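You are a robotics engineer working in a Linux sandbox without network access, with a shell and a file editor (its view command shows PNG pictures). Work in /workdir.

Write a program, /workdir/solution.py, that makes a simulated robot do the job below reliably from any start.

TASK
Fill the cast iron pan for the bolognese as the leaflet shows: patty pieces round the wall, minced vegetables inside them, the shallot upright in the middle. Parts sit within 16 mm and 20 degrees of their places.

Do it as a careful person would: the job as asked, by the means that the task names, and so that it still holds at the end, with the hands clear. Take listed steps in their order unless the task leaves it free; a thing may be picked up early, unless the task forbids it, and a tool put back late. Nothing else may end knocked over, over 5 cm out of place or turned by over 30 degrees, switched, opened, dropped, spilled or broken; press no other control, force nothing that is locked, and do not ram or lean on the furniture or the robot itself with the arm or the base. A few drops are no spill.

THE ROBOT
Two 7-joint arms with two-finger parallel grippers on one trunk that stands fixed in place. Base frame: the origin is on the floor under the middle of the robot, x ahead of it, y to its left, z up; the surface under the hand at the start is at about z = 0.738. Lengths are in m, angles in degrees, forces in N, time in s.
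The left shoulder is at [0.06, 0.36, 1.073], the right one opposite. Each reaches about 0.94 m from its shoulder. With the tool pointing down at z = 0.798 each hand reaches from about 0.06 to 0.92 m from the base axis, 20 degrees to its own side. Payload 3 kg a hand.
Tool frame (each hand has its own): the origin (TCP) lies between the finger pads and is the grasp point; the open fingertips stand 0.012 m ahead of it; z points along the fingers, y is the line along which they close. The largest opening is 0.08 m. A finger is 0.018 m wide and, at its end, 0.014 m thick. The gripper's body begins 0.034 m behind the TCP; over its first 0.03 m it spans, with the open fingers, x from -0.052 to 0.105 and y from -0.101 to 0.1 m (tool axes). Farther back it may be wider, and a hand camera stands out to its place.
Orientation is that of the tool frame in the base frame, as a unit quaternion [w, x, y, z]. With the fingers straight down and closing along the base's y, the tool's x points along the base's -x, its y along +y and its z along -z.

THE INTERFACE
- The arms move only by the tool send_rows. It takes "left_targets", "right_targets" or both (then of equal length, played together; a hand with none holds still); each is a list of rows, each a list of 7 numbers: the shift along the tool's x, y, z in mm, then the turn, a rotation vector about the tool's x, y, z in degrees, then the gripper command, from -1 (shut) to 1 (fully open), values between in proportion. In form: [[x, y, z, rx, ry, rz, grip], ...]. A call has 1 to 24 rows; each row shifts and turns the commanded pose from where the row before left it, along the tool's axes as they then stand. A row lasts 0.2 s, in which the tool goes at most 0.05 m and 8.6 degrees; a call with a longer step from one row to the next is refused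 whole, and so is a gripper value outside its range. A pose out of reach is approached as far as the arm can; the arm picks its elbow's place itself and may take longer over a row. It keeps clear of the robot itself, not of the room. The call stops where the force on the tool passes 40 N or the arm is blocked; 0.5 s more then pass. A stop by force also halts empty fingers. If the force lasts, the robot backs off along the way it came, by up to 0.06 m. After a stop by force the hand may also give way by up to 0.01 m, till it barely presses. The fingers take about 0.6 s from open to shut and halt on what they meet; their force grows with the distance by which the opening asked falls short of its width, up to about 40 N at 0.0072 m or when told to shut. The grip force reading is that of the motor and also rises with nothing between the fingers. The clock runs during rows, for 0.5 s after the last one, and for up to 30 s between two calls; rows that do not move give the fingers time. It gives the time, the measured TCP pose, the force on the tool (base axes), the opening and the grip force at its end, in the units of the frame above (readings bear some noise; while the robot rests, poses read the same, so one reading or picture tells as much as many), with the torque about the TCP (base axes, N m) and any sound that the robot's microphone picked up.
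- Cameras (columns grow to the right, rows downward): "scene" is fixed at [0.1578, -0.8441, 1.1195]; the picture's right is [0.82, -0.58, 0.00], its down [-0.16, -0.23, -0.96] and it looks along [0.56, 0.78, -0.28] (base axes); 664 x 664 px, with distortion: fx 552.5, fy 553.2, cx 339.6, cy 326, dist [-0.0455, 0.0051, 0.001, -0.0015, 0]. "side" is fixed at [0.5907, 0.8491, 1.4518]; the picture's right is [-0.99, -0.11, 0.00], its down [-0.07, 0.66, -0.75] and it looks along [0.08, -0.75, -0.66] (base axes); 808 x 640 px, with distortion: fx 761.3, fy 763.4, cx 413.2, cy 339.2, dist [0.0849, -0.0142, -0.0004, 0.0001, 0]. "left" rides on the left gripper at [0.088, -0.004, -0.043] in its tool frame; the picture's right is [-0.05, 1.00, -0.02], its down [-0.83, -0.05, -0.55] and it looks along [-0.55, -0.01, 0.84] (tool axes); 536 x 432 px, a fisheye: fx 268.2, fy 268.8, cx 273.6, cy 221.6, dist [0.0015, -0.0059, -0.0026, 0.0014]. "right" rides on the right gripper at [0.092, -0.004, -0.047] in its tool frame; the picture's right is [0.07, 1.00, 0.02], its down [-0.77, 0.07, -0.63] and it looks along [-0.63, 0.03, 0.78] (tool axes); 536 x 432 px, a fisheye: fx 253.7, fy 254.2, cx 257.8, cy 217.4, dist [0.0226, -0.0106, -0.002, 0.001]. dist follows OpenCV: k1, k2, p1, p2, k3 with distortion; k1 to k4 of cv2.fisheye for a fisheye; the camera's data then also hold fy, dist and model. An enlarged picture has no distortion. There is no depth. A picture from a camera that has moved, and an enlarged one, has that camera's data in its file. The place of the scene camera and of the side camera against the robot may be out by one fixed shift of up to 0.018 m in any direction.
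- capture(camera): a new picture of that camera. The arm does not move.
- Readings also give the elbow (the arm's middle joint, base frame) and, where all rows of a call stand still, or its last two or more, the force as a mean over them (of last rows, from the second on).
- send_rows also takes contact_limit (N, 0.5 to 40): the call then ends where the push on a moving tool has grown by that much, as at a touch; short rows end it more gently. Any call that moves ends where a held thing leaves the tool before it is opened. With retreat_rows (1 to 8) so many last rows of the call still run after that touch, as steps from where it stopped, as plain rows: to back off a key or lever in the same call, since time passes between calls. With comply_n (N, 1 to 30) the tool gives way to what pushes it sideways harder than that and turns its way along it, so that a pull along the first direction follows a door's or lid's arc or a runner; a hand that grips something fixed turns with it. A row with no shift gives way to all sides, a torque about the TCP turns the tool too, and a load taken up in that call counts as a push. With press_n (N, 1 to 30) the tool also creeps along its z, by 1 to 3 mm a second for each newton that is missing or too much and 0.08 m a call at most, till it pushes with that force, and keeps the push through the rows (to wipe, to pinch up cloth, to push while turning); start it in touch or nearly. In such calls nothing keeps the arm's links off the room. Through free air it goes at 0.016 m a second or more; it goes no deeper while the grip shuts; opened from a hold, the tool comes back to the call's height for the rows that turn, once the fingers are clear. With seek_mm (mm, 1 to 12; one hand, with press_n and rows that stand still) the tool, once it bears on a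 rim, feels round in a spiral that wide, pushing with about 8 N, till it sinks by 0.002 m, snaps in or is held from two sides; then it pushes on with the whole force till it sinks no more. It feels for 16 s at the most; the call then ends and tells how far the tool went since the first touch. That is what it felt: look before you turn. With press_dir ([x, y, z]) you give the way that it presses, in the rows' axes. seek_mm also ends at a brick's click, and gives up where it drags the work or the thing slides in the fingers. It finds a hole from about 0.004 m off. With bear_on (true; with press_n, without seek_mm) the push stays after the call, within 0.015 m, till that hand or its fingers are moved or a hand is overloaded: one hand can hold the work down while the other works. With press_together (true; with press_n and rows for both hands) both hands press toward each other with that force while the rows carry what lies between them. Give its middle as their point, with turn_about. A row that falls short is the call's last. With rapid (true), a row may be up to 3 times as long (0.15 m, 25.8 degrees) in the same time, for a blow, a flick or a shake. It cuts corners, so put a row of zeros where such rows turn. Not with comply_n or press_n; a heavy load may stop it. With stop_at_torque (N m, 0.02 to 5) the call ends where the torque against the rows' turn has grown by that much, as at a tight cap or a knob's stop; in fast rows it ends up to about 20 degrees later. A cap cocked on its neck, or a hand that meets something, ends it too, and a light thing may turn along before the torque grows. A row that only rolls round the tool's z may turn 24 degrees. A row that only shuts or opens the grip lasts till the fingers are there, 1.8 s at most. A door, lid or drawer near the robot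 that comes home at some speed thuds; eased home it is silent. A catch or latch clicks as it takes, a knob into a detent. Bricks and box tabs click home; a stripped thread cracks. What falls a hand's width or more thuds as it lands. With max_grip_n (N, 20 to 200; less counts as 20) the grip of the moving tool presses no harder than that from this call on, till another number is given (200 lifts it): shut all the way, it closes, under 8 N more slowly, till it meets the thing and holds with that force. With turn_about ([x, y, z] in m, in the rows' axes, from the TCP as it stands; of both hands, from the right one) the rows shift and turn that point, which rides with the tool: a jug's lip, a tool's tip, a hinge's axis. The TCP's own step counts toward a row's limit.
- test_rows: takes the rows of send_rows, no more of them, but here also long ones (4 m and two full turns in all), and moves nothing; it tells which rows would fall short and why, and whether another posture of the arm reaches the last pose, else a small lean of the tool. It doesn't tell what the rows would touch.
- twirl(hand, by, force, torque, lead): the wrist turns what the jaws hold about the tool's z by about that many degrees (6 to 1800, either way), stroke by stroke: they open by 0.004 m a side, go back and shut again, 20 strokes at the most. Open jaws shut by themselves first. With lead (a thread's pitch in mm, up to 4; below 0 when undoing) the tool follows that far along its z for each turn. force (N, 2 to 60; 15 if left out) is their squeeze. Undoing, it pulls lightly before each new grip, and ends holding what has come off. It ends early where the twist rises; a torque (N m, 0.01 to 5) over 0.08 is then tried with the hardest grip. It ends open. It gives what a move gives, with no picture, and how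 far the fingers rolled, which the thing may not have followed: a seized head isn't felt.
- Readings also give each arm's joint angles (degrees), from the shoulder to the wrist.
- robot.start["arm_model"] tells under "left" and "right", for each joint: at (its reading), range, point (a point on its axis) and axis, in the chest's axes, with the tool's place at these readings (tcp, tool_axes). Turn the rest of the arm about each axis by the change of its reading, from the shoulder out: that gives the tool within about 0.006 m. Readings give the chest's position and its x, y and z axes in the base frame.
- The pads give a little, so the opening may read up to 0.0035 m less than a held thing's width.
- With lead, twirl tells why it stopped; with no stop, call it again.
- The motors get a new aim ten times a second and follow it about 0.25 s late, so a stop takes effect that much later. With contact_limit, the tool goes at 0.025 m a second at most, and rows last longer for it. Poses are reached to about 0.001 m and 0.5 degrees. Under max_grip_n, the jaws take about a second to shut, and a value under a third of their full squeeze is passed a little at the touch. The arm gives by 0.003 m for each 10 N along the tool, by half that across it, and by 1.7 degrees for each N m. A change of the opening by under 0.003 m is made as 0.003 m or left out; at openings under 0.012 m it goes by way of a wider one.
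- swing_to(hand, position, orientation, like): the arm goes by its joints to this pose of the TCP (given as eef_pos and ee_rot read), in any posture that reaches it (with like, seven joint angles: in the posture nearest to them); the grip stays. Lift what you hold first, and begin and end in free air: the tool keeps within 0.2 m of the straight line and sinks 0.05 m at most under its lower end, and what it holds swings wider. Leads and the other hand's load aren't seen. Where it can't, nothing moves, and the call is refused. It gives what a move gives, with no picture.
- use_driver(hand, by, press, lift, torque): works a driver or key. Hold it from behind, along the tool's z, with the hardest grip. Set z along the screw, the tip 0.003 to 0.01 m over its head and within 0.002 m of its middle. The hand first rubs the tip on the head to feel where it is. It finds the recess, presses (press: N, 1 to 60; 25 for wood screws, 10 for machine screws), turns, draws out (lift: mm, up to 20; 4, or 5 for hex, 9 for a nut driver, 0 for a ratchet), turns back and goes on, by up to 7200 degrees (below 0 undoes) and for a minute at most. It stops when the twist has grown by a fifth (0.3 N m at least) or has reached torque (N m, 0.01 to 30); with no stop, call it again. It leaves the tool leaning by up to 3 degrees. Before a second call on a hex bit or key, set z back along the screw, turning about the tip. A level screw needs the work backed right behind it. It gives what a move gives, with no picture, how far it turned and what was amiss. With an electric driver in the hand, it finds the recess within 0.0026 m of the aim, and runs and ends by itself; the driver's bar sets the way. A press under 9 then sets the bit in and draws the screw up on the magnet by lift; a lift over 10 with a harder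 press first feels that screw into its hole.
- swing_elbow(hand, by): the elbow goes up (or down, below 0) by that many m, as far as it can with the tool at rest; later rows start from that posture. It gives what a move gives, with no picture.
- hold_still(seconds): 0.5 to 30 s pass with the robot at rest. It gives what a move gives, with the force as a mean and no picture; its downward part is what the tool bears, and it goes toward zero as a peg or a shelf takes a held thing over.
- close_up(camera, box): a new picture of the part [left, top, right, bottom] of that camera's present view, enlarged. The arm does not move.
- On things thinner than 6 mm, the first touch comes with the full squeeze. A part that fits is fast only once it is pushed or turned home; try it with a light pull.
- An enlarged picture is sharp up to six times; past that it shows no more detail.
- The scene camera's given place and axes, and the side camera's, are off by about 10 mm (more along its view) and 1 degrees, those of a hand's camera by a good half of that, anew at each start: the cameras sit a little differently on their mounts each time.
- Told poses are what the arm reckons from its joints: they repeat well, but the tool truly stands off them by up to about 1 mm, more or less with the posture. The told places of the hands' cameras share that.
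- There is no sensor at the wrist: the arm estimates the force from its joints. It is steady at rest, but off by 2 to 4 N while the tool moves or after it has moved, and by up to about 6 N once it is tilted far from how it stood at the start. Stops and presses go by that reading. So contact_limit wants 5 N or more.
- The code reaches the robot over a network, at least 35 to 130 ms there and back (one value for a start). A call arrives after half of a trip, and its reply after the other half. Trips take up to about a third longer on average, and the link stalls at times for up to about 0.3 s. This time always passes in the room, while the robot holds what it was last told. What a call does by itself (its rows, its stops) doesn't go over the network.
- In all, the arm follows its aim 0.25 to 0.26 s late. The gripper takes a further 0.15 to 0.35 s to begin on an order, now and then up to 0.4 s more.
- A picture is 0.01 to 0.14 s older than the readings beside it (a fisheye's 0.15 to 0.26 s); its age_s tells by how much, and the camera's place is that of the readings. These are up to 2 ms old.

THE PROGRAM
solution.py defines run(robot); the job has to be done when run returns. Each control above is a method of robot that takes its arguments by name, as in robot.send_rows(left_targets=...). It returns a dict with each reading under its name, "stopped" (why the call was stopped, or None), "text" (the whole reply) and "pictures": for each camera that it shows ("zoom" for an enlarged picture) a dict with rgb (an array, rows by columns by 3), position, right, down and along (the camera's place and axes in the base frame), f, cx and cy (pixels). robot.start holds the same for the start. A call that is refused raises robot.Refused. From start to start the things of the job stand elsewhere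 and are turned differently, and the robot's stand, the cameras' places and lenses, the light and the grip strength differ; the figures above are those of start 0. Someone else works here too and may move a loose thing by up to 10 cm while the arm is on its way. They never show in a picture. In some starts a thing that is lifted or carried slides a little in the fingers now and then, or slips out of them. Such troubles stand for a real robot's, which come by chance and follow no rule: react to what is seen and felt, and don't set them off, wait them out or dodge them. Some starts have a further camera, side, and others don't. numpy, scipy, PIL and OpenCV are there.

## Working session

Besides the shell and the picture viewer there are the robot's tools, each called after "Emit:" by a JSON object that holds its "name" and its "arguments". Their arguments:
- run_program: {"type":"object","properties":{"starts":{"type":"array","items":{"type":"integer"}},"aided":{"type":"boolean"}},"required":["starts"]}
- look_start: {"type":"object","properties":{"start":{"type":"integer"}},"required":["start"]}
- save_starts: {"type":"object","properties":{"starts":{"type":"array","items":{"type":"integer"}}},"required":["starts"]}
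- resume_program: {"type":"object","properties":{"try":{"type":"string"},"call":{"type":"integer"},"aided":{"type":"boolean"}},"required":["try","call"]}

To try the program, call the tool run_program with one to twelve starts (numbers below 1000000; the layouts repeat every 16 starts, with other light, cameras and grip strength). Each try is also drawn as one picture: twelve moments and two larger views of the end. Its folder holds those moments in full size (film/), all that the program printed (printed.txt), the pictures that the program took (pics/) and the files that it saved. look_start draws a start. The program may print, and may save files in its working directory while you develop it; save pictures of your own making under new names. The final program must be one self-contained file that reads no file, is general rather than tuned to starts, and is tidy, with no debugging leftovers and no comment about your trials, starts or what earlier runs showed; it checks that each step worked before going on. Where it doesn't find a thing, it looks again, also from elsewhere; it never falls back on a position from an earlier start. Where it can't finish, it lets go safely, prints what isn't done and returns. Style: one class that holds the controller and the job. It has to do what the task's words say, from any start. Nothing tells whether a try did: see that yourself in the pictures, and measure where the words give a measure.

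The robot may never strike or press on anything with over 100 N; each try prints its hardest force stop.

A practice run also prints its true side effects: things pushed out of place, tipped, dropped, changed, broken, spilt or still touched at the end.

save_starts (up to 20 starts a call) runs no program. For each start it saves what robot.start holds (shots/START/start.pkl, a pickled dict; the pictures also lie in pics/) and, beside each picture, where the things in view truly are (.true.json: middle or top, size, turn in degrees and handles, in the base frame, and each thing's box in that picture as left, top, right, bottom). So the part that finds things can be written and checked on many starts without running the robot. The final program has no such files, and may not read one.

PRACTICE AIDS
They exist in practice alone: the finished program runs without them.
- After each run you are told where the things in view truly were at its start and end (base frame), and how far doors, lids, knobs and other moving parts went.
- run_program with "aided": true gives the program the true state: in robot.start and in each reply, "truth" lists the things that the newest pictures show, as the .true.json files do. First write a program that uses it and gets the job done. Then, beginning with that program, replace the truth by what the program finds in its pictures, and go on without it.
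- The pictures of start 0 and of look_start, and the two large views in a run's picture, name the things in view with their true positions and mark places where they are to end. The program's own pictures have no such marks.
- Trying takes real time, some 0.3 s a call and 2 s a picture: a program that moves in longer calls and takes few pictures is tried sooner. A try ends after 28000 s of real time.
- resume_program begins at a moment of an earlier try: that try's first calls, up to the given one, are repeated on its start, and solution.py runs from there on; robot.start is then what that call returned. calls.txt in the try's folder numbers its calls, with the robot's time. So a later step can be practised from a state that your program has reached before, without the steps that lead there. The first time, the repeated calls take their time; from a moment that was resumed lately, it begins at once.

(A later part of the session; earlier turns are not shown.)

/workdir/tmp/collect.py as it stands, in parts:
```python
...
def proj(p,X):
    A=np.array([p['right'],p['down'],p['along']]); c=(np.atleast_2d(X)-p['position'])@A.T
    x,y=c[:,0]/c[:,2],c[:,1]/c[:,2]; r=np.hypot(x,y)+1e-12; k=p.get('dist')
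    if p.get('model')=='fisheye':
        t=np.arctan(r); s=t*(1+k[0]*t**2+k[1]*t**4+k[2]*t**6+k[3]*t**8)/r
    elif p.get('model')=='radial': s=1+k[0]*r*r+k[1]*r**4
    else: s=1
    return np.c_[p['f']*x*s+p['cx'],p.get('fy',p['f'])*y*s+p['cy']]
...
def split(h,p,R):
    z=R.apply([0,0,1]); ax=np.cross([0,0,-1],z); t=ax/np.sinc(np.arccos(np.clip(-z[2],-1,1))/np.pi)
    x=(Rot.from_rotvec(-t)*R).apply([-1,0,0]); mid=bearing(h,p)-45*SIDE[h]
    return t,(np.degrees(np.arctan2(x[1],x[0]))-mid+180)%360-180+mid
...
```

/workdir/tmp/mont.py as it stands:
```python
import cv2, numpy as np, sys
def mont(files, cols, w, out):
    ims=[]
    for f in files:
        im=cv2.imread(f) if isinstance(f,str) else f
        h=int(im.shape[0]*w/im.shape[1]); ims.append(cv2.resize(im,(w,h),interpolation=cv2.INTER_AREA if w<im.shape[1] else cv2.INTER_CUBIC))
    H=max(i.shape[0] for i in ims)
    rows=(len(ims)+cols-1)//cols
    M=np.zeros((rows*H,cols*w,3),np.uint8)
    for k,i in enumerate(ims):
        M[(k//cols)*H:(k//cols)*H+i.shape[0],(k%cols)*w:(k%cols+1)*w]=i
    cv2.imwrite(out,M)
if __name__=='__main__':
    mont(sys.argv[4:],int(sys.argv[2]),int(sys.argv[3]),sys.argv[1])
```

View /workdir/tmp/m.png

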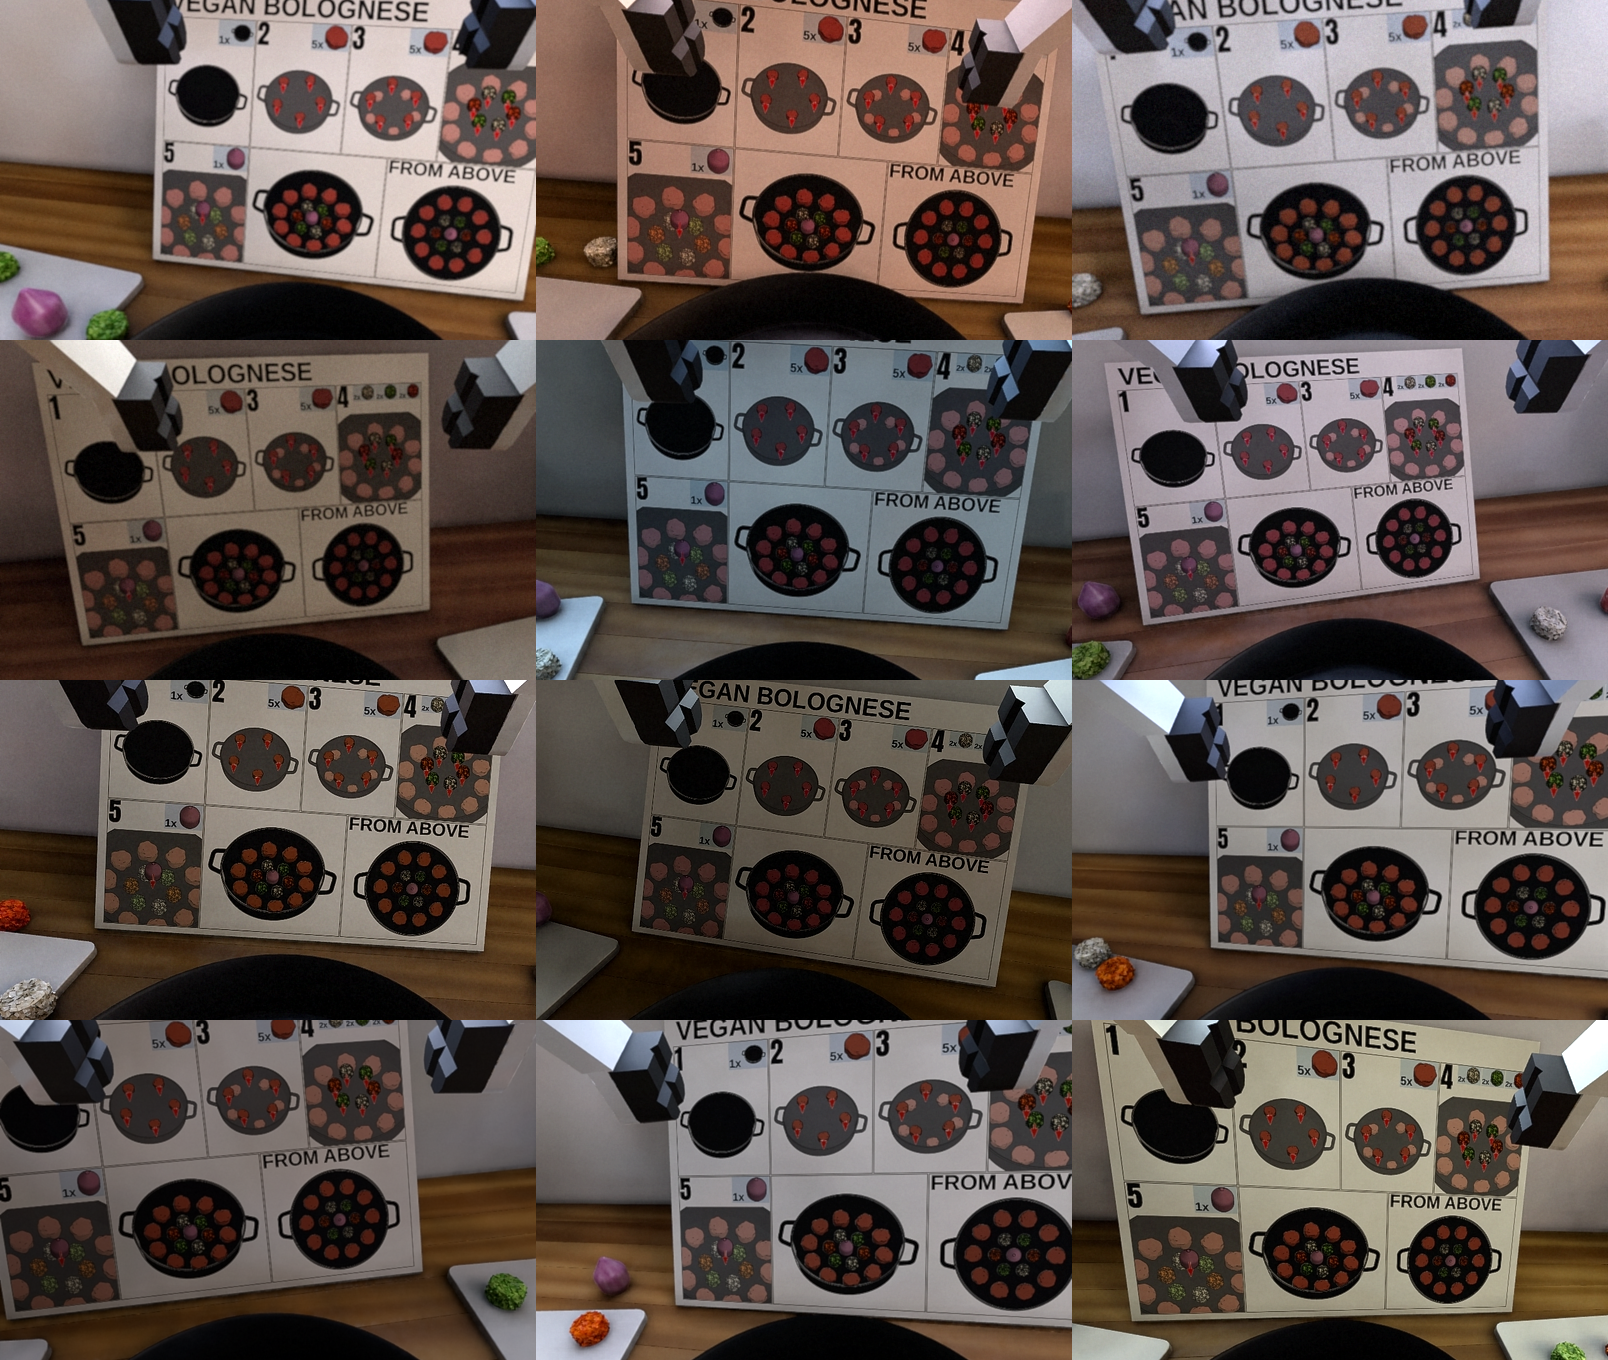

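```bash
cd /workdir; cat > tmp/leaf.py <<'E'
import pickle,sys,numpy as np,cv2; sys.path.insert(0,'tmp')
from mont import mont
outs=[]
for s,cx,cy in((166,428,208),(171,380,225)):
    d=pickle.load(open(f'runs/015_start{s}/data.pkl','rb'))
    im=[l for l in d['log'] if l['tag']=='leaf'][0]['pic']['rgb'][::-1,::-1].astype(np.float32)[60:400]
    im=np.clip(im*230/np.percentile(im,99),0,255); b=cv2.GaussianBlur(im,(0,0),0.7)
    n,lab,st,cen=cv2.connectedComponentsWithStats(((b[...,0]-b[...,1])>22).astype(np.uint8))
    P=np.array([cen[k] for k in range(1,n) if 30<np.hypot(cen[k,0]-cx,cen[k,1]-cy)<52 and st[k,4]>60])
    a=np.degrees(np.arctan2(P[:,1]-cy,P[:,0]-cx)); k=np.radians(np.round(a/36)*36); print(len(P),np.sort(a).round())
    H,_=cv2.findHomography(P,np.c_[np.cos(k),np.sin(k)]*200+400)
    o=cv2.warpPerspective(im,H,(800,800),flags=cv2.INTER_CUBIC)
    g=o.mean(2); th=np.radians(np.r_[40:140:5,220:320:5]); r=np.arange(250,330)
    prof=np.mean([g[(400+r*np.sin(t)).astype(int),(400+r*np.cos(t)).astype(int)] for t in th],0); print('rim',r[np.argmax(np.diff(prof))])
    m=(o[...,0]-o[...,1])>18; n,lab,st,cen=cv2.connectedComponentsWithStats(m.astype(np.uint8)); print('patty d',np.sort(2*np.sqrt(st[1:,4]/np.pi))[-10:].round())
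    o=(255*(np.clip(o,0,255)/255)**0.6).astype(np.uint8)[...,::-1].copy()
    for t in range(6): cv2.circle(o,(int(400+90*np.cos(t*np.pi/3)),int(400+90*np.sin(t*np.pi/3))),31,(0,255,255),1)
    cv2.line(o,(0,400),(800,400),(255,255,0),1); outs.append(o[80:720])
mont(outs,2,640,'tmp/m.png')
from scipy.spatial.transform import Rotation as Rot
def posture(side,p,M):
    z=M[:,2]; F=p-0.207*z-[0.06,0.36*side,1.073]; f=F.copy()
    for _ in range(4):
        u=f-(f@z)*z; u/=np.linalg.norm(u); W=F-0.088*u; D=np.linalg.norm(W); b=np.arctan2(W[1],W[0])
        sl=np.arcsin(W[2]/D)-np.arccos(min(1,(D*D+0.3928**2-0.3266**2)/(2*D*0.3928)))-0.2116
        f=np.array([np.cos(sl)*np.cos(b),np.cos(sl)*np.sin(b),np.sin(sl)])
    return D,np.degrees(np.arccos(f@z)),np.degrees(np.arctan2(u@M[:,1],-u@M[:,0]))
R=[]
for s in range(160,172):
    d=pickle.load(open(f'runs/015_start{s}/data.pkl','rb'))
    for l in d['log']:
        h=l['hand']; q=l['state'][h+'_ee_rot']; j=l['state'][h+'_joint angles']
        D,j6,j7=posture(1 if h=='left' else -1,np.array(l['state'][h+'_eef_pos']),Rot.from_quat([*q[1:],q[0]]).as_matrix())
        R.append((s,h=='left',D,j6,j[5],(j7-j[6]+180)%360-180,j[4],j[3],j[2]))
print(d['start']['arm_model']['left']['range'][6])
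R=np.array(R); np.set_printoptions(suppress=True,precision=2,linewidth=150)
print('j6 err',np.percentile(R[:,3]-R[:,4],[0,5,50,95,100]),'j7 err',np.percentile(R[:,5],[0,5,50,95,100]))
print(R[np.argsort(R[:,4])[:40:3]]); print(R[np.argsort(-R[:,2])[:16:3]])
E
python3 tmp/leaf.py
```

```text
7 [-180. -178. -154. -128.  106.  134.  158.]
rim 290
patty d [  4.   4.   4.   7.   8.  10.  13.  56. 471. 740.]
6 [ 31.  59.  84. 106. 128. 154.]
rim 318
patty d [ 60.  68.  71.  71.  79.  85. 103. 113. 114. 201.]
[-209.0, 119.0]
j6 err [-17.24  -8.57  -0.51  28.22  65.93] j7 err [-179.11  -32.87   -3.63  117.21  175.78]
[[ 171.      0.      0.72   32.83  -33.1    20.15 -128.6    35.5   -36.  ]
 [ 161.      0.      0.47    8.23  -31.3  -146.09    6.4   147.1    39.7 ]
 [ 171.      0.      0.7    20.64  -26.     58.33 -105.     64.7   -34.2 ]
 [ 164.      0.      0.64    9.01  -24.    113.77  -58.7   102.5   -30.2 ]
 [ 171.      0.      0.69   17.36  -20.6    56.11 -104.6    73.6   -29.4 ]
 [ 164.      0.      0.65   10.47  -20.2   108.63  -56.    102.3   -29.4 ]
 [ 167.      1.      0.68   16.77  -18.9    61.4  -108.4    77.4   -27.1 ]
 [ 160.      0.      0.67   13.1   -17.5   114.69  -63.7    96.    -19.5 ]
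 [ 166.      0.      0.66   12.25  -15.7  -178.65   -5.2   107.      1.6 ]
 [ 166.      0.      0.66   12.31  -15.5  -174.32   -1.8   107.9     3.5 ]
 [ 167.      1.      0.67   13.44  -11.5    63.29 -116.6    81.4    -8.3 ]
 [ 161.      0.      0.67   14.05  -10.7    86.64 -101.3    86.7    -6.6 ]
 [ 161.      0.      0.67   15.36   -9.1   100.31  -89.1    88.7    -4.  ]
 [ 161.      0.      0.67   15.09   -7.     89.19  -92.5    88.6    -4.1 ]]
[[ 163.      0.      0.74   31.89   28.5    79.84 -102.3    70.8    55.7 ]
 [ 163.      0.      0.74   31.64   26.3  -176.36  -99.4    70.8    55.1 ]
 [ 161.      1.      0.73   33.22   10.    137.63  -80.4    77.     23.7 ]
 [ 168.      1.      0.73   33.68    4.7   120.06  -72.8    80.     18.  ]
 [ 170.      1.      0.73   33.68   -0.7   124.14  -60.1    83.3     8.5 ]
 [ 171.      0.      0.72   32.55  -32.2    24.32 -128.4    36.8   -34.8 ]]
```

View /workdir/tmp/m.png

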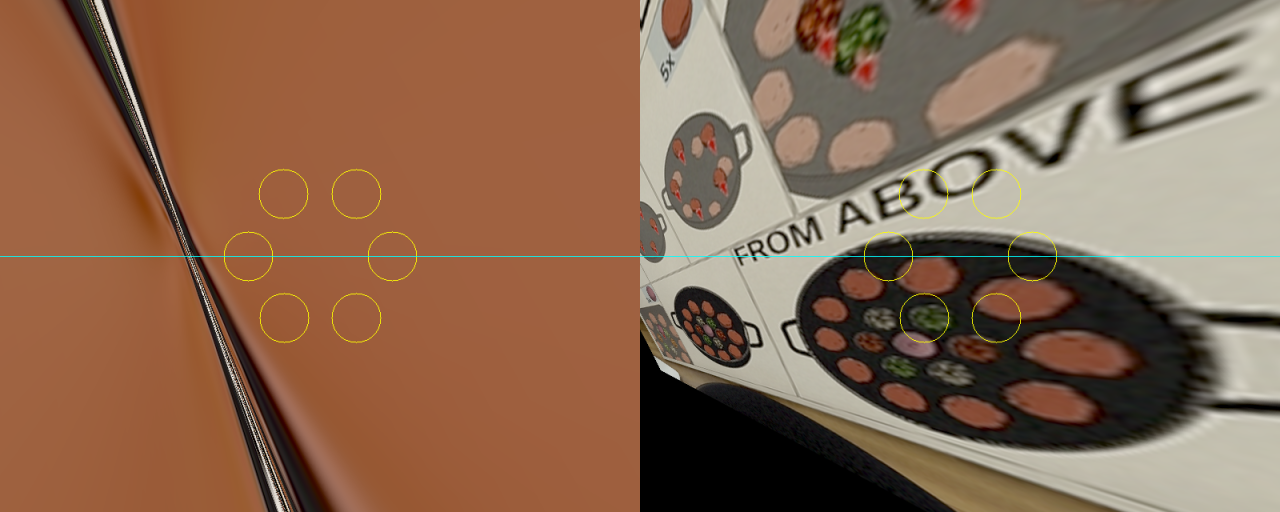

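```bash
cd /workdir; python3 - <<'E'
import re
s=open('tmp/leaf.py').read().split('from scipy')[0]
s=s.replace('(166,428,208),(171,380,225)','(166,400,208),(171,380,225)').replace("if 30<np.hypot(cen[k,0]-cx,cen[k,1]-cy)<52 and st[k,4]>60])","if 26<np.hypot(cen[k,0]-cx,cen[k,1]-cy)<52 and st[k,4]>60])")
s=s.replace("k=np.radians(np.round(a/36)*36);","o_=np.argsort((a+18)%360); P=P[o_]; k=np.radians(np.arange(10)*36);")
s=s.replace("for s,cx,cy in((166,400,208),(171,380,225)):","for s,cx,cy in((166,400,208),(171,380,250)):")
exec(s)
E
```

```text
8 [-82. -50. -23.   3.   4.  30.  59.  91.]Traceback (most recent call last):
  File "<stdin>", line 6, in <module>
  File "<string>", line 11, in <module>
cv2.error: OpenCV(4.12.0) /io/opencv/modules/calib3d/src/fundam.cpp:394: error: (-215:Assertion failed) src.checkVector(2) == dst.checkVector(2) in function 'findHomography'
```

View /workdir/tmp/m.png

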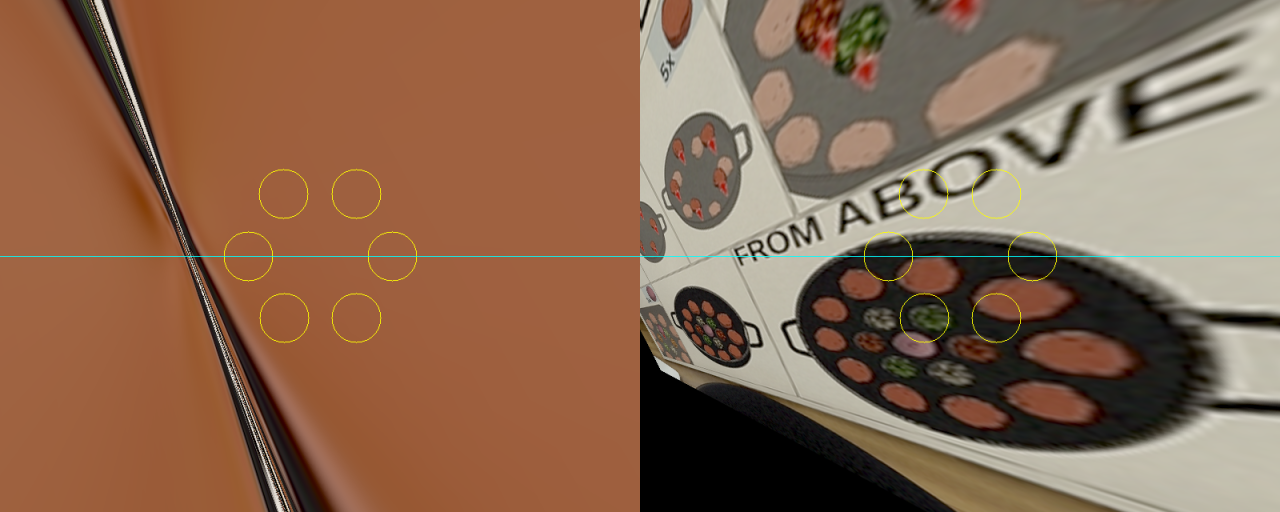

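```bash
cd /workdir; cat > tmp/leaf.py <<'E'
import pickle,sys,numpy as np,cv2; sys.path.insert(0,'tmp')
from mont import mont
outs=[]
for s in(166,171):
    d=pickle.load(open(f'runs/015_start{s}/data.pkl','rb'))
    im=[l for l in d['log'] if l['tag']=='leaf'][0]['pic']['rgb'][::-1,::-1].astype(np.float32)[60:400]
    im=np.clip(im*230/np.percentile(im,99),0,255); b=cv2.GaussianBlur(im,(0,0),0.7)
    n,lab,st,cen=cv2.connectedComponentsWithStats(((b[...,0]-b[...,1])>25).astype(np.uint8))
    ok=(st[:,4]>80)&(st[:,4]<250)&(cen[:,0]>325)&(cen[:,1]>160)&(cen[:,1]<280); P=cen[ok]; c=P.mean(0)
    P=P[np.argsort(-np.hypot(*(P-c).T))[:10]]; a=np.degrees(np.arctan2(*(P-c).T[::-1])); P=P[np.argsort((a+18)%360)]; k=np.radians(np.arange(10)*36); print(ok.sum(),c,np.sort(a).round())
    H,_=cv2.findHomography(P,np.c_[np.cos(k),np.sin(k)]*200+400)
    o=cv2.warpPerspective(im,H,(800,800),flags=cv2.INTER_CUBIC)
    g=o.mean(2); th=np.radians(np.r_[40:140:5,220:320:5]); r=np.arange(250,330)
    prof=np.mean([g[(400+r*np.sin(t)).astype(int),(400+r*np.cos(t)).astype(int)] for t in th],0); print('rim',r[np.argmax(np.diff(prof))])
    m=(o[...,0]-o[...,1])>18; n,lab,st,cen=cv2.connectedComponentsWithStats(m[120:680,120:680].astype(np.uint8)); print('patty d',np.sort(2*np.sqrt(st[1:,4]/np.pi))[-10:].round())
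    o=(255*(np.clip(o,0,255)/255)**0.6).astype(np.uint8)[...,::-1].copy()
    for t in range(6): cv2.circle(o,(int(400+90*np.cos(t*np.pi/3)),int(400+90*np.sin(t*np.pi/3))),31,(0,255,255),1)
    cv2.line(o,(0,400),(800,400),(255,255,0),1); outs.append(o[80:720])
mont(outs,2,560,'tmp/m.png')
E
python3 tmp/leaf.py
```

```text
11 [411.85107624 208.37682869] [-176. -140. -103.  -68.  -32.    3.   40.   77.  113.  148.]
rim 301
patty d [90. 91. 91. 92. 93. 94. 94. 94. 94. 95.]
12 [381.38871789 227.51354616] [-169.  -85.  -66.  -11.   28.   59.   85.  109.  132.  158.]
rim 323
patty d [ 54.  57.  59.  62.  74.  78.  97. 103. 121. 124.]
```

View /workdir/tmp/m.png

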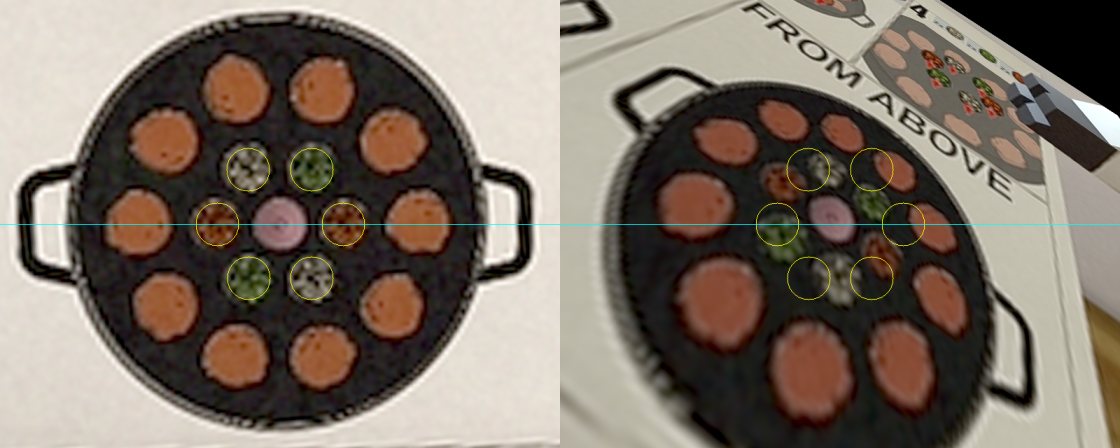

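```bash
cd /workdir; cat > tmp/v1.py <<'E'
import pickle,sys,numpy as np,cv2
from types import SimpleNamespace as Record
from scipy.optimize import least_squares
from scipy.spatial.transform import Rotation
np.set_printoptions(suppress=True,precision=2,linewidth=170)
def load(s): return pickle.load(open(f'/workdir/runs/015_start{s}/data.pkl','rb'))
def picture(p): return Record(rgb=p['rgb'],position=np.array(p['position']),axes=np.array([p['right'],p['down'],p['along']]),focal=np.array([p['f'],p.get('fy',p['f'])]),middle=np.array([p['cx'],p['cy']]),fisheye=p['dist'] if p.get('model')=='fisheye' else None)
def corrected(p,fix): return Record(**{**vars(p),'position':p.position+fix[:3]@p.axes,'axes':Rotation.from_rotvec(fix[3:]).as_matrix()@p.axes})
def project(p,X):
    c=(X-p.position)@p.axes.T; xy=c[...,:2]/np.maximum(c[...,2:],1e-6)
    if p.fisheye is not None:
        r=np.linalg.norm(xy,axis=-1,keepdims=True)+1e-9; t=np.arctan(r); xy=xy*t*np.polyval([*p.fisheye[::-1],1],t*t)/r
    return xy*p.focal+p.middle
def grid(centre,half,step,ex=(1,0,0)):
    t=np.arange(-half,half,step); ex=np.array(ex,float); return centre+t[None,:,None]*ex+t[:,None,None]*np.cross([0,0,1],ex)
def sample(p,X):
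    uv=np.clip(project(p,X),-9,2000).astype(np.float32); h,w=p.rgb.shape[:2]
    return cv2.remap(p.rgb.astype(np.float32),uv,None,cv2.INTER_LINEAR,borderMode=cv2.BORDER_REPLICATE),((uv>1)&(uv<(w-2,h-2))).all(-1)
def blur(a,s): return cv2.GaussianBlur(a,(0,0),s)
def detail(rgb,wide):
    g=np.log(rgb.mean(-1)+0.15*rgb.mean()+2); return np.clip(128+160*(blur(g,0.7)-blur(g,wide)),0,255).astype(np.uint8)
def calibrate(pics,z):
    fix=np.zeros(6); G=grid(np.array([*pics[0].position[:2],z]),0.24,0.001)
    for _ in range(2):
        P=[corrected(p,fix) for p in pics]; S=[sample(p,G) for p in P]; I=[detail(s[0],12) for s in S]; M=[]
        for k in range(1,len(P)):
            m=cv2.erode((S[0][1]&S[k][1]).astype(np.uint8),np.ones((25,25)))
            a=cv2.goodFeaturesToTrack(blur(I[0],1.2),90,0.02,7,mask=m,blockSize=9)
            if a is None: continue
            b,ok,_=cv2.calcOpticalFlowPyrLK(I[0],I[k],a,None,winSize=(25,25),maxLevel=3); c,ok2,_=cv2.calcOpticalFlowPyrLK(I[k],I[0],b,None,winSize=(25,25),maxLevel=3)
            ok=(ok&ok2).ravel().astype(bool)&(np.linalg.norm(a-c,axis=-1).ravel()<0.5)
            M.append([(j,(G[0,0]+np.c_[q[ok,0]*0.001,np.zeros(ok.sum())]-P[j].position)@P[j].axes.T) for j,q in((0,a),(k,b))])
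        def res(x):
            def hit(j,r):
                p=corrected(pics[j],x); d=r@p.axes; return (p.position+d*(z-p.position[2])/d[:,2:])[:,:2]
            return np.concatenate([(hit(*a)-hit(*b)).ravel()*1000 for a,b in M])
        r=least_squares(res,fix,loss='soft_l1',f_scale=0.4,x_scale=0.01); r=least_squares(res,r.x,loss='cauchy',f_scale=0.5,x_scale=0.01); fix=r.x
    return fix,len(r.fun)//2,np.median(abs(r.fun))
def cut(p,l):
    h=l['hand']; q=l['state'][h+'_ee_rot']; tip=np.array(l['state'][h+'_eef_pos'])+Rotation.from_quat([*q[1:],q[0]]).apply([[0.016,0.05,0.02],[0.016,-0.05,0.02]])
    p.rgb=p.rgb[:int(project(p,tip)[:,1].min())]; return p
def cloud(a,b,centre,half,step):
    ex=(b.position-a.position)*[1,1,0]; ex/=np.linalg.norm(ex); G=grid(centre,half,step,ex)
    (A,va),(B,vb)=sample(a,G),sample(b,G); pad=lambda im:cv2.copyMakeBorder(im,0,0,80,32,cv2.BORDER_CONSTANT,value=128)
    da,db=detail(A,6),detail(B,6)
    m=cv2.StereoSGBM_create(-32,112,5,P1=200,P2=1000,disp12MaxDiff=1,uniquenessRatio=10,speckleWindowSize=150,speckleRange=1,preFilterCap=63,mode=cv2.STEREO_SGBM_MODE_HH)
    d=m.compute(pad(da),pad(db))[:,80:-32].astype(np.float32)/16
    v,u=np.indices(d.shape,np.float32); back=cv2.remap(db,u-d,v,cv2.INTER_LINEAR).astype(np.float32); vb=cv2.remap(vb.astype(np.uint8),u-d,v,cv2.INTER_NEAREST)>0
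    x=da.astype(np.float32); x-=blur(x,2.5); back-=blur(back,2.5)
    ncc=blur(x*back,2.5)/np.sqrt(blur(x*x,2.5)*blur(back*back,2.5)+16)
    ra=G-a.position; rb=G-d[...,None]*step*ex-b.position; n=np.cross(ra,rb); t=(np.cross(b.position-a.position,rb)*n).sum(-1)/(n*n).sum(-1)
    return Record(points=a.position+ra*t[...,None],rgb=A,ncc=ncc,ok=(d>-32)&va&vb,detail=x,grid=G)
E
cat > tmp/t1.py <<'E'
from v1 import *
from mont import mont
import time
F={}
for s in range(160,172):
    d=load(s); T=d['truth']; tz=T[0]['centre'][2]-T[0]['size'][2]/2
    for h in('right','left'):
        L=[l for l in d['log'] if l['hand']==h and l['tag']=='cal']; P=[cut(picture(l['pic']),l) for l in L]; P=[P[2]]+P[:2]+P[3:]
        t=time.time(); f,n,e=calibrate(P[:5],tz+0.025); t=time.time()-t; f2,_,_=calibrate(P,tz+0.025); F[s,h]=f
        print(s,h[0],f[:3]*1000,np.degrees(f[3:]),n,round(e,2),(f2-f)[:3]*1000,round(t,1))
pickle.dump(F,open('/workdir/tmp/fix.pkl','wb'))
ims=[]
for s,h in((162,'right'),(163,'right'),(167,'left')):
    d=load(s); T=d['truth']; tz=T[0]['centre'][2]-T[0]['size'][2]/2; pan=T[0]['centre']
    for tag in('survey',):
        P=[corrected(picture(l['pic']),F[s,h]) for l in d['log'] if l['hand']==h and l['tag']==tag]
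        c=cloud(P[2],P[3],np.array([pan[0]+0.1,pan[1]+(0.34 if h=='left' else -0.34),tz+0.03]),0.2,0.0008)
        z=cv2.applyColorMap(np.clip((c.points[...,2]-tz+0.01)/0.08*255,0,255).astype(np.uint8),cv2.COLORMAP_TURBO); z[~(c.ok&(c.ncc>0.6))]=0
        ims+=[np.clip(c.rgb[...,::-1]*230/np.percentile(c.rgb,99),0,255).astype(np.uint8),z]
    tag={162:'close7',163:'close13',167:'close16'}[s]; L=[l for l in d['log'] if l['hand']==h and l['tag']==tag]
    if not L: continue
    P=[corrected(picture(l['pic']),F[s,h]) for l in L]; r=np.array([*((268-P[0].middle)/P[0].focal),1])@P[0].axes; X=P[0].position+r*(tz+0.03-P[0].position[2])/r[2]
    c=cloud(*P,X,0.075,0.0004)
    z=cv2.applyColorMap(np.clip((c.points[...,2]-tz+0.01)/0.08*255,0,255).astype(np.uint8),cv2.COLORMAP_TURBO); z[~(c.ok&(c.ncc>0.6))]=0
    ims+=[np.clip(c.rgb[...,::-1]*230/np.percentile(c.rgb,99),0,255).astype(np.uint8),z]
mont(ims,4,375,'/workdir/tmp/m.png')
E
cd tmp; python3 t1.py
```

```text
160 r [ 4.18 -1.9  -1.06] [ 0.55  0.57 -0.22] 225 0.22 [ 0.04  0.   -0.06] 0.4
160 l [-1.02  2.7   0.88] [ 0.52 -0.31  0.51] 179 0.13 [-0.01 -0.14  0.08] 0.4
161 r [ 2.55 -7.22 -8.21] [0.48 0.57 0.31] 248 0.37 [ 0.03  0.09 -0.08] 0.4
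161 l [-4.83 -1.34 -2.88] [-0.3   0.72 -0.43] 297 0.22 [ 0.01 -0.05  0.01] 0.4
162 r [-1.58  0.45  8.1 ] [-0.43  0.42 -0.09] 314 0.24 [ 0.03 -0.08 -0.01] 0.3
162 l [ 2.33  2.58 -1.83] [ 0.04 -0.04  0.62] 303 0.18 [0.03 0.04 0.07] 0.3
163 r [ 2.22  7.07 -0.72] [-0.08  0.14  0.77] 206 0.25 [0.18 0.06 0.07] 0.4
163 l [-4.15  0.26 -7.22] [-0.31  0.69  0.41] 238 0.36 [ 0.03 -0.04  0.03] 0.3
164 r [ 4.83 -2.45  3.62] [-0.06 -0.33  0.3 ] 151 0.23 [-0.01 -0.14 -0.02] 0.3
164 l [-2.34  1.39 -5.11] [1.2  0.07 0.88] 218 0.23 [0.01 0.04 0.1 ] 0.3
165 r [7.67 4.96 9.2 ] [ 0.3   0.54 -0.19] 156 0.23 [-0.02  0.03 -0.05] 0.3
165 l [-0.4  -0.15 -5.11] [0.1  0.04 0.21] 275 0.17 [-0.02  0.    0.01] 0.3
166 r [-1.15  0.01  1.64] [ 0.61  0.14 -0.56] 212 0.17 [0.06 0.03 0.13] 0.3
166 l [1.78 5.77 6.94] [-0.53 -0.53 -0.  ] 180 0.41 [ 0.32  0.26 -0.03] 0.3
167 r [-1.16  1.93  5.53] [ 0.32  0.49 -0.11] 161 0.24 [-0.07 -0.03  0.09] 0.3
167 l [ 0.39 -1.42  3.09] [-0.52  0.19  0.72] 229 0.18 [-0.03  0.06 -0.01] 0.3
168 r [ 0.16  8.65 -7.71] [-0.11  0.41 -0.28] 332 0.26 [-0.13 -0.04  0.03] 0.3
168 l [ 1.72 -6.18 11.14] [-0.04 -0.17  0.41] 192 0.44 [-0.07 -0.06 -0.1 ] 0.3
169 r [1.19 6.65 6.33] [-0.49 -0.22  0.03] 80 0.51 [ 0.78  0.21 -0.01] 0.3
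169 l [-3.7   2.86 -7.88] [-0.07 -0.28  0.09] 204 0.19 [-0.02  0.07 -0.06] 0.3
170 r [ 1.55  7.86 -2.35] [-0.22 -0.71  1.19] 247 0.28 [ 0.07 -0.01 -0.01] 0.3
170 l [ 2.92  1.22 13.05] [ 0.71  0.43 -0.51] 160 0.21 [-0.    0.01 -0.05] 0.3
171 r [ 2.5   5.24 -0.87] [0.27 0.4  0.47] 201 0.23 [-0.02  0.02  0.06] 0.3
171 l [ 6.67 -1.55  5.61] [ 0.9  -0.31  0.03] 246 0.25 [ 0.06  0.18 -0.02] 0.4
```

View /workdir/tmp/m.png

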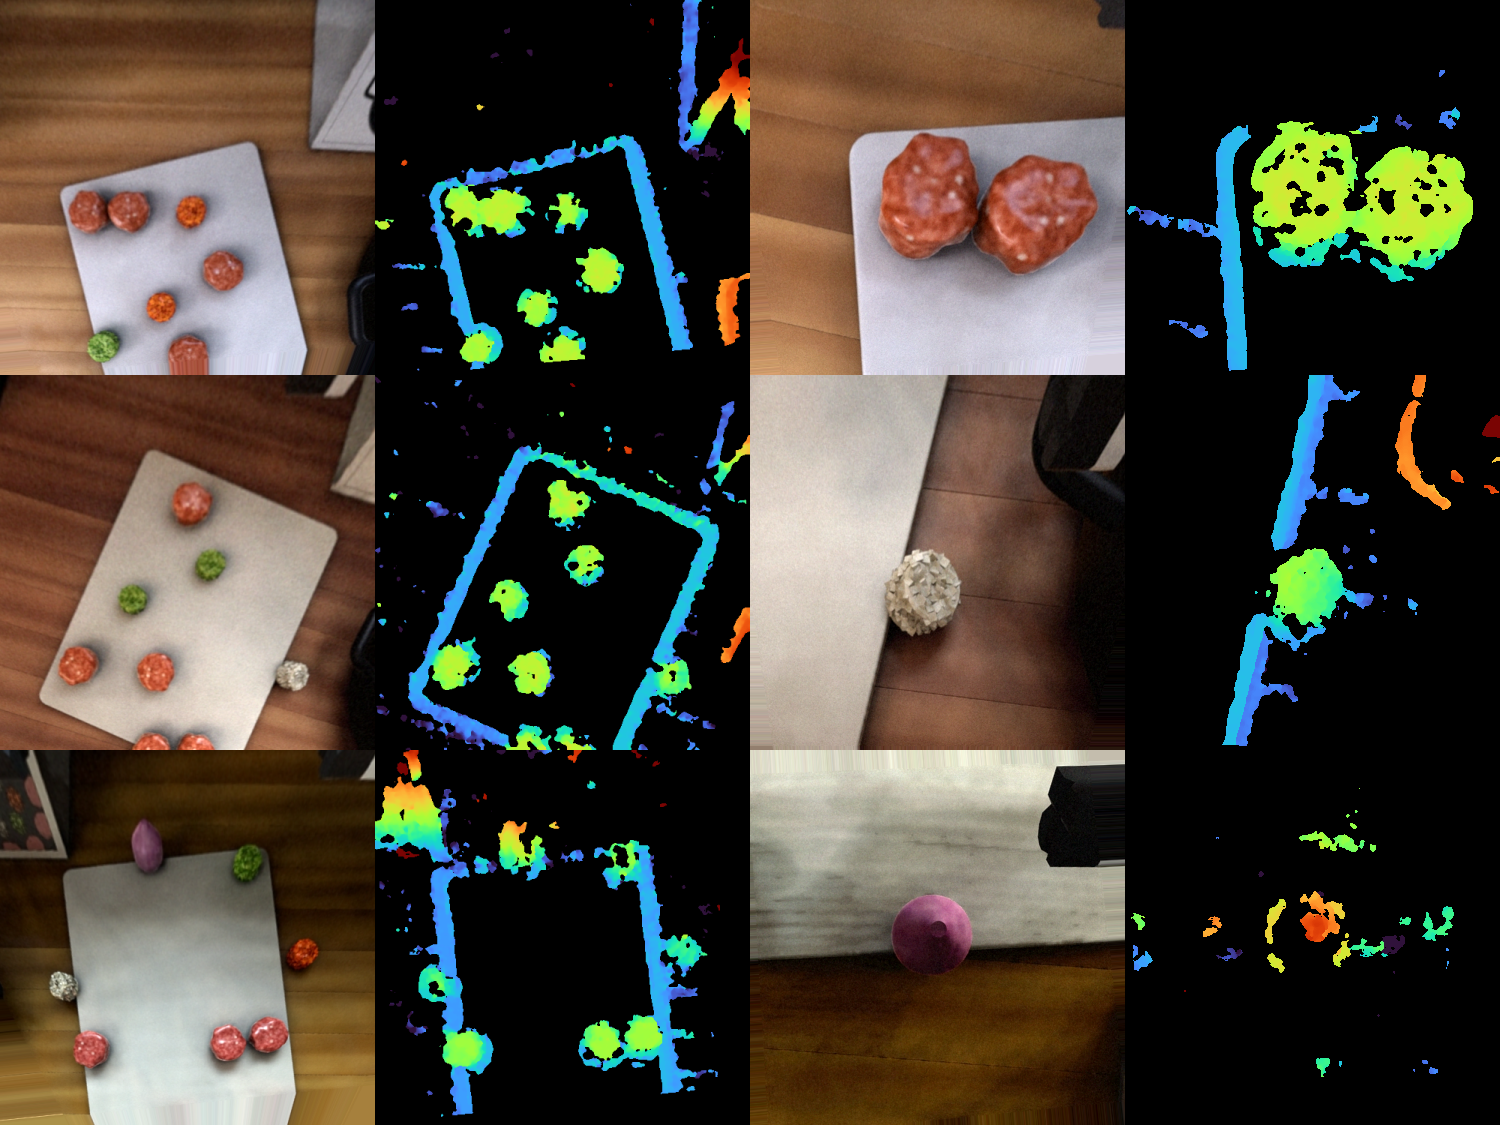

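```bash
cd /workdir/tmp; cat > t2.py <<'E'
from v1 import *
F=pickle.load(open('fix.pkl','rb')); rows=[]
def chroma(c): c=np.log(np.asarray(c)+0.02*np.max(c)); return np.array([c[0]-c[1],c[2]-c[1]])
for s in range(160,172):
    d=load(s); T=d['truth']; tz=T[0]['centre'][2]-T[0]['size'][2]/2; pan=T[0]['centre']
    for h in('right','left'):
        sg=1 if h=='left' else -1
        P=[corrected(picture(l['pic']),F[s,h]) for l in d['log'] if l['hand']==h and l['tag']=='survey']
        W=[]
        for p in P:
            A,ok=sample(p,grid(np.array([pan[0],pan[1]+0.33*sg,tz+0.01]),0.2,0.002)); A=blur(A,1)[ok]; A=A[A.mean(1)>np.percentile(A.mean(1),50)]; k=A[:,2]/A[:,0]; W.append(np.median(A[k>np.percentile(k,70)],0))
            if p is P[0]: wood=np.median(A[k<np.percentile(k,30)],0)
        w=chroma(W[0]); out={}
        rows.append(('wood',*(chroma(wood)-w),0)); out['wo']=[rows[-1][1:3]]
        for l in d['log']:
            if l['hand']!=h or not l['tag'].startswith('close'): continue
            i=int(l['tag'][5:]); p=corrected(picture(l['pic']),F[s,h])
            if i==16:
                A=blur(p.rgb.astype(np.float32),2)[170:370,170:370].reshape(-1,3)/W[0]; k=(A[:,0]*A[:,2])/(A[:,1]**2+1e-3); c=np.median(A[k>np.percentile(k,85)],0)*W[0]; n='shallot'
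            else:
                A,ok=sample(p,grid(np.array(T[i]['centre'])+[0,0,0.011],0.008,0.0004)); c=A.mean((0,1)); n=T[i]['name'].split()[-2]
                if not ok.all(): continue
            rows.append((n,*(chroma(c)-w),0)); out.setdefault(n[:2],[]).append(rows[-1][1:3])
        print(s,h[0],w,np.ptp([chroma(x) for x in W],axis=0),' '.join(f'{k}{np.mean(v,0)}' for k,v in sorted(out.items())))
im=np.full((800,700,3),255,np.uint8); col=dict(wood=(0,0,0),patty=(0,0,255),carrot=(0,160,255),celery=(0,160,0),onion=(150,150,150),shallot=(200,0,200))
for t in np.arange(-3,3,0.5): cv2.line(im,(int(200+t*250),0),(int(200+t*250),800),(230,230,230) if t else (180,180,180)); cv2.line(im,(0,int(220-t*200)),(700,int(220-t*200)),(230,230,230) if t else (180,180,180))
for n,a,b,_ in rows: cv2.circle(im,(int(200+a*250),int(220-b*200)),3,col[n],-1)
cv2.imwrite('m.png',im)
E
python3 t2.py
```

```text
160 r [0.01 0.05] [0.01 0.01] ca[ 0.94 -1.49] on[ 0.05 -0.14] pa[ 0.6 -0.1] wo[ 0.24 -0.14]
160 l [0.02 0.08] [0.01 0.01] ca[ 1.18 -2.29] ce[-0.42 -1.16] pa[ 0.52 -0.05] sh[0.63 0.41] wo[ 0.32 -0.38]
161 r [ 0.18 -0.06] [0.02 0.04] ca[ 0.96 -2.12] on[ 0.04 -0.17] pa[ 0.58 -0.09] wo[ 0.2 -0.1]
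161 l [0.09 0.01] [0.01 0.02] ce[-0.34 -1.1 ] pa[0.38 0.  ] sh[0.64 0.15] wo[ 0.14 -0.07]
162 r [-0.01  0.08] [0.01 0.  ] ca[ 0.86 -0.94] ce[-0.24 -0.79] pa[ 0.48 -0.15] wo[ 0.28 -0.36]
162 l [-0.06  0.11] [0.01 0.01] ce[-0.25 -0.82] on[ 0.05 -0.12] pa[ 0.4  -0.08] sh[0.63 0.29] wo[ 0.29 -0.37]
163 r [ 0.04 -0.04] [0.01 0.02] ce[-0.27 -1.18] on[ 0.05 -0.1 ] pa[ 0.59 -0.25] wo[ 0.32 -0.23]
163 l [ 0.01 -0.02] [0.03 0.03] ca[ 1.07 -0.55] pa[ 0.37 -0.12] wo[ 0.26 -0.13]
164 r [-0.17  0.12] [0.01 0.01] ca[ 0.92 -0.65] ce[-0.29 -0.86] pa[ 0.55 -0.02] sh[1.27 0.24] wo[ 0.36 -0.11]
164 l [-0.12  0.12] [0. 0.] ca[ 0.91 -0.79] on[-0.   -0.07] pa[ 0.4  -0.01] sh[0.44 0.34] wo[ 0.33 -0.15]
165 r [-0.    0.11] [0.02 0.01] ce[-0.18 -0.77] on[ 0.05 -0.07] pa[0.64 0.04] wo[ 0.28 -0.21]
165 l [0.02 0.11] [0.02 0.02] ca[ 1.06 -0.46] ce[-0.22 -0.95] pa[0.4  0.09] sh[0.55 0.35] wo[ 0.16 -0.03]
166 r [0.02 0.04] [0.02 0.03] ca[ 1.45 -1.04] ce[-0.27 -1.26] on[ 0.07 -0.14] pa[ 0.46 -0.08] wo[ 0.28 -0.16]
166 l [-0.01  0.07] [0.01 0.02] ca[ 1.55 -1.09] ce[-0.36 -1.39] pa[ 0.35 -0.03] wo[ 0.26 -0.1 ]
167 r [-0.02 -0.03] [0.01 0.02] ca[ 1.51 -1.38] ce[-0.3  -0.96] on[ 0.06 -0.13] pa[0.42 0.02] wo[ 0.27 -0.29]
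167 l [-0.06 -0.01] [0.01 0.02] ca[ 1.33 -1.98] ce[-0.4 -2. ] pa[0.33 0.03] sh[0.94 0.42] wo[ 0.25 -0.46]
168 r [-0.02  0.06] [0.01 0.01] ca[ 0.81 -1.65] ce[-0.36 -0.86] on[ 0.06 -0.19] pa[0.65 0.  ] wo[ 0.24 -0.14]
168 l [-0.04  0.11] [0.02 0.02] ca[ 1.13 -1.87] ce[-0.38 -1.07] pa[0.46 0.07] sh[0.79 0.32] wo[ 0.35 -0.46]
169 r [-0.01  0.08] [0.02 0.02] ca[ 0.89 -1.72] ce[-0.41 -1.2 ] on[ 0.03 -0.11] pa[0.4  0.01] wo[ 0.23 -0.35]
169 l [-0.09  0.14] [0.01 0.02] ca[ 0.88 -1.11] ce[-0.4  -0.98] pa[0.25 0.01] sh[0.52 0.27] wo[ 0.25 -0.02]
170 r [-0.02  0.07] [0.   0.01] ca[ 1.1  -1.38] ce[-0.36 -1.26] pa[ 0.43 -0.06] wo[ 0.19 -0.07]
170 l [-0.04  0.09] [0. 0.] ca[ 1.07 -1.85] ce[-0.36 -1.1 ] on[ 0.03 -0.09] pa[ 0.37 -0.03] sh[0.52 0.35] wo[ 0.24 -0.2 ]
171 r [-0.04 -0.04] [0.01 0.02] ca[ 0.85 -1.09] ce[-0.26 -0.82] pa[ 0.58 -0.01] wo[ 0.23 -0.36]
171 l [ 0.01 -0.03] [0.02 0.02] ca[ 0.91 -0.96] on[ 0.07 -0.16] pa[0.52 0.01] sh[0.83 0.4 ] wo[ 0.24 -0.08]
```

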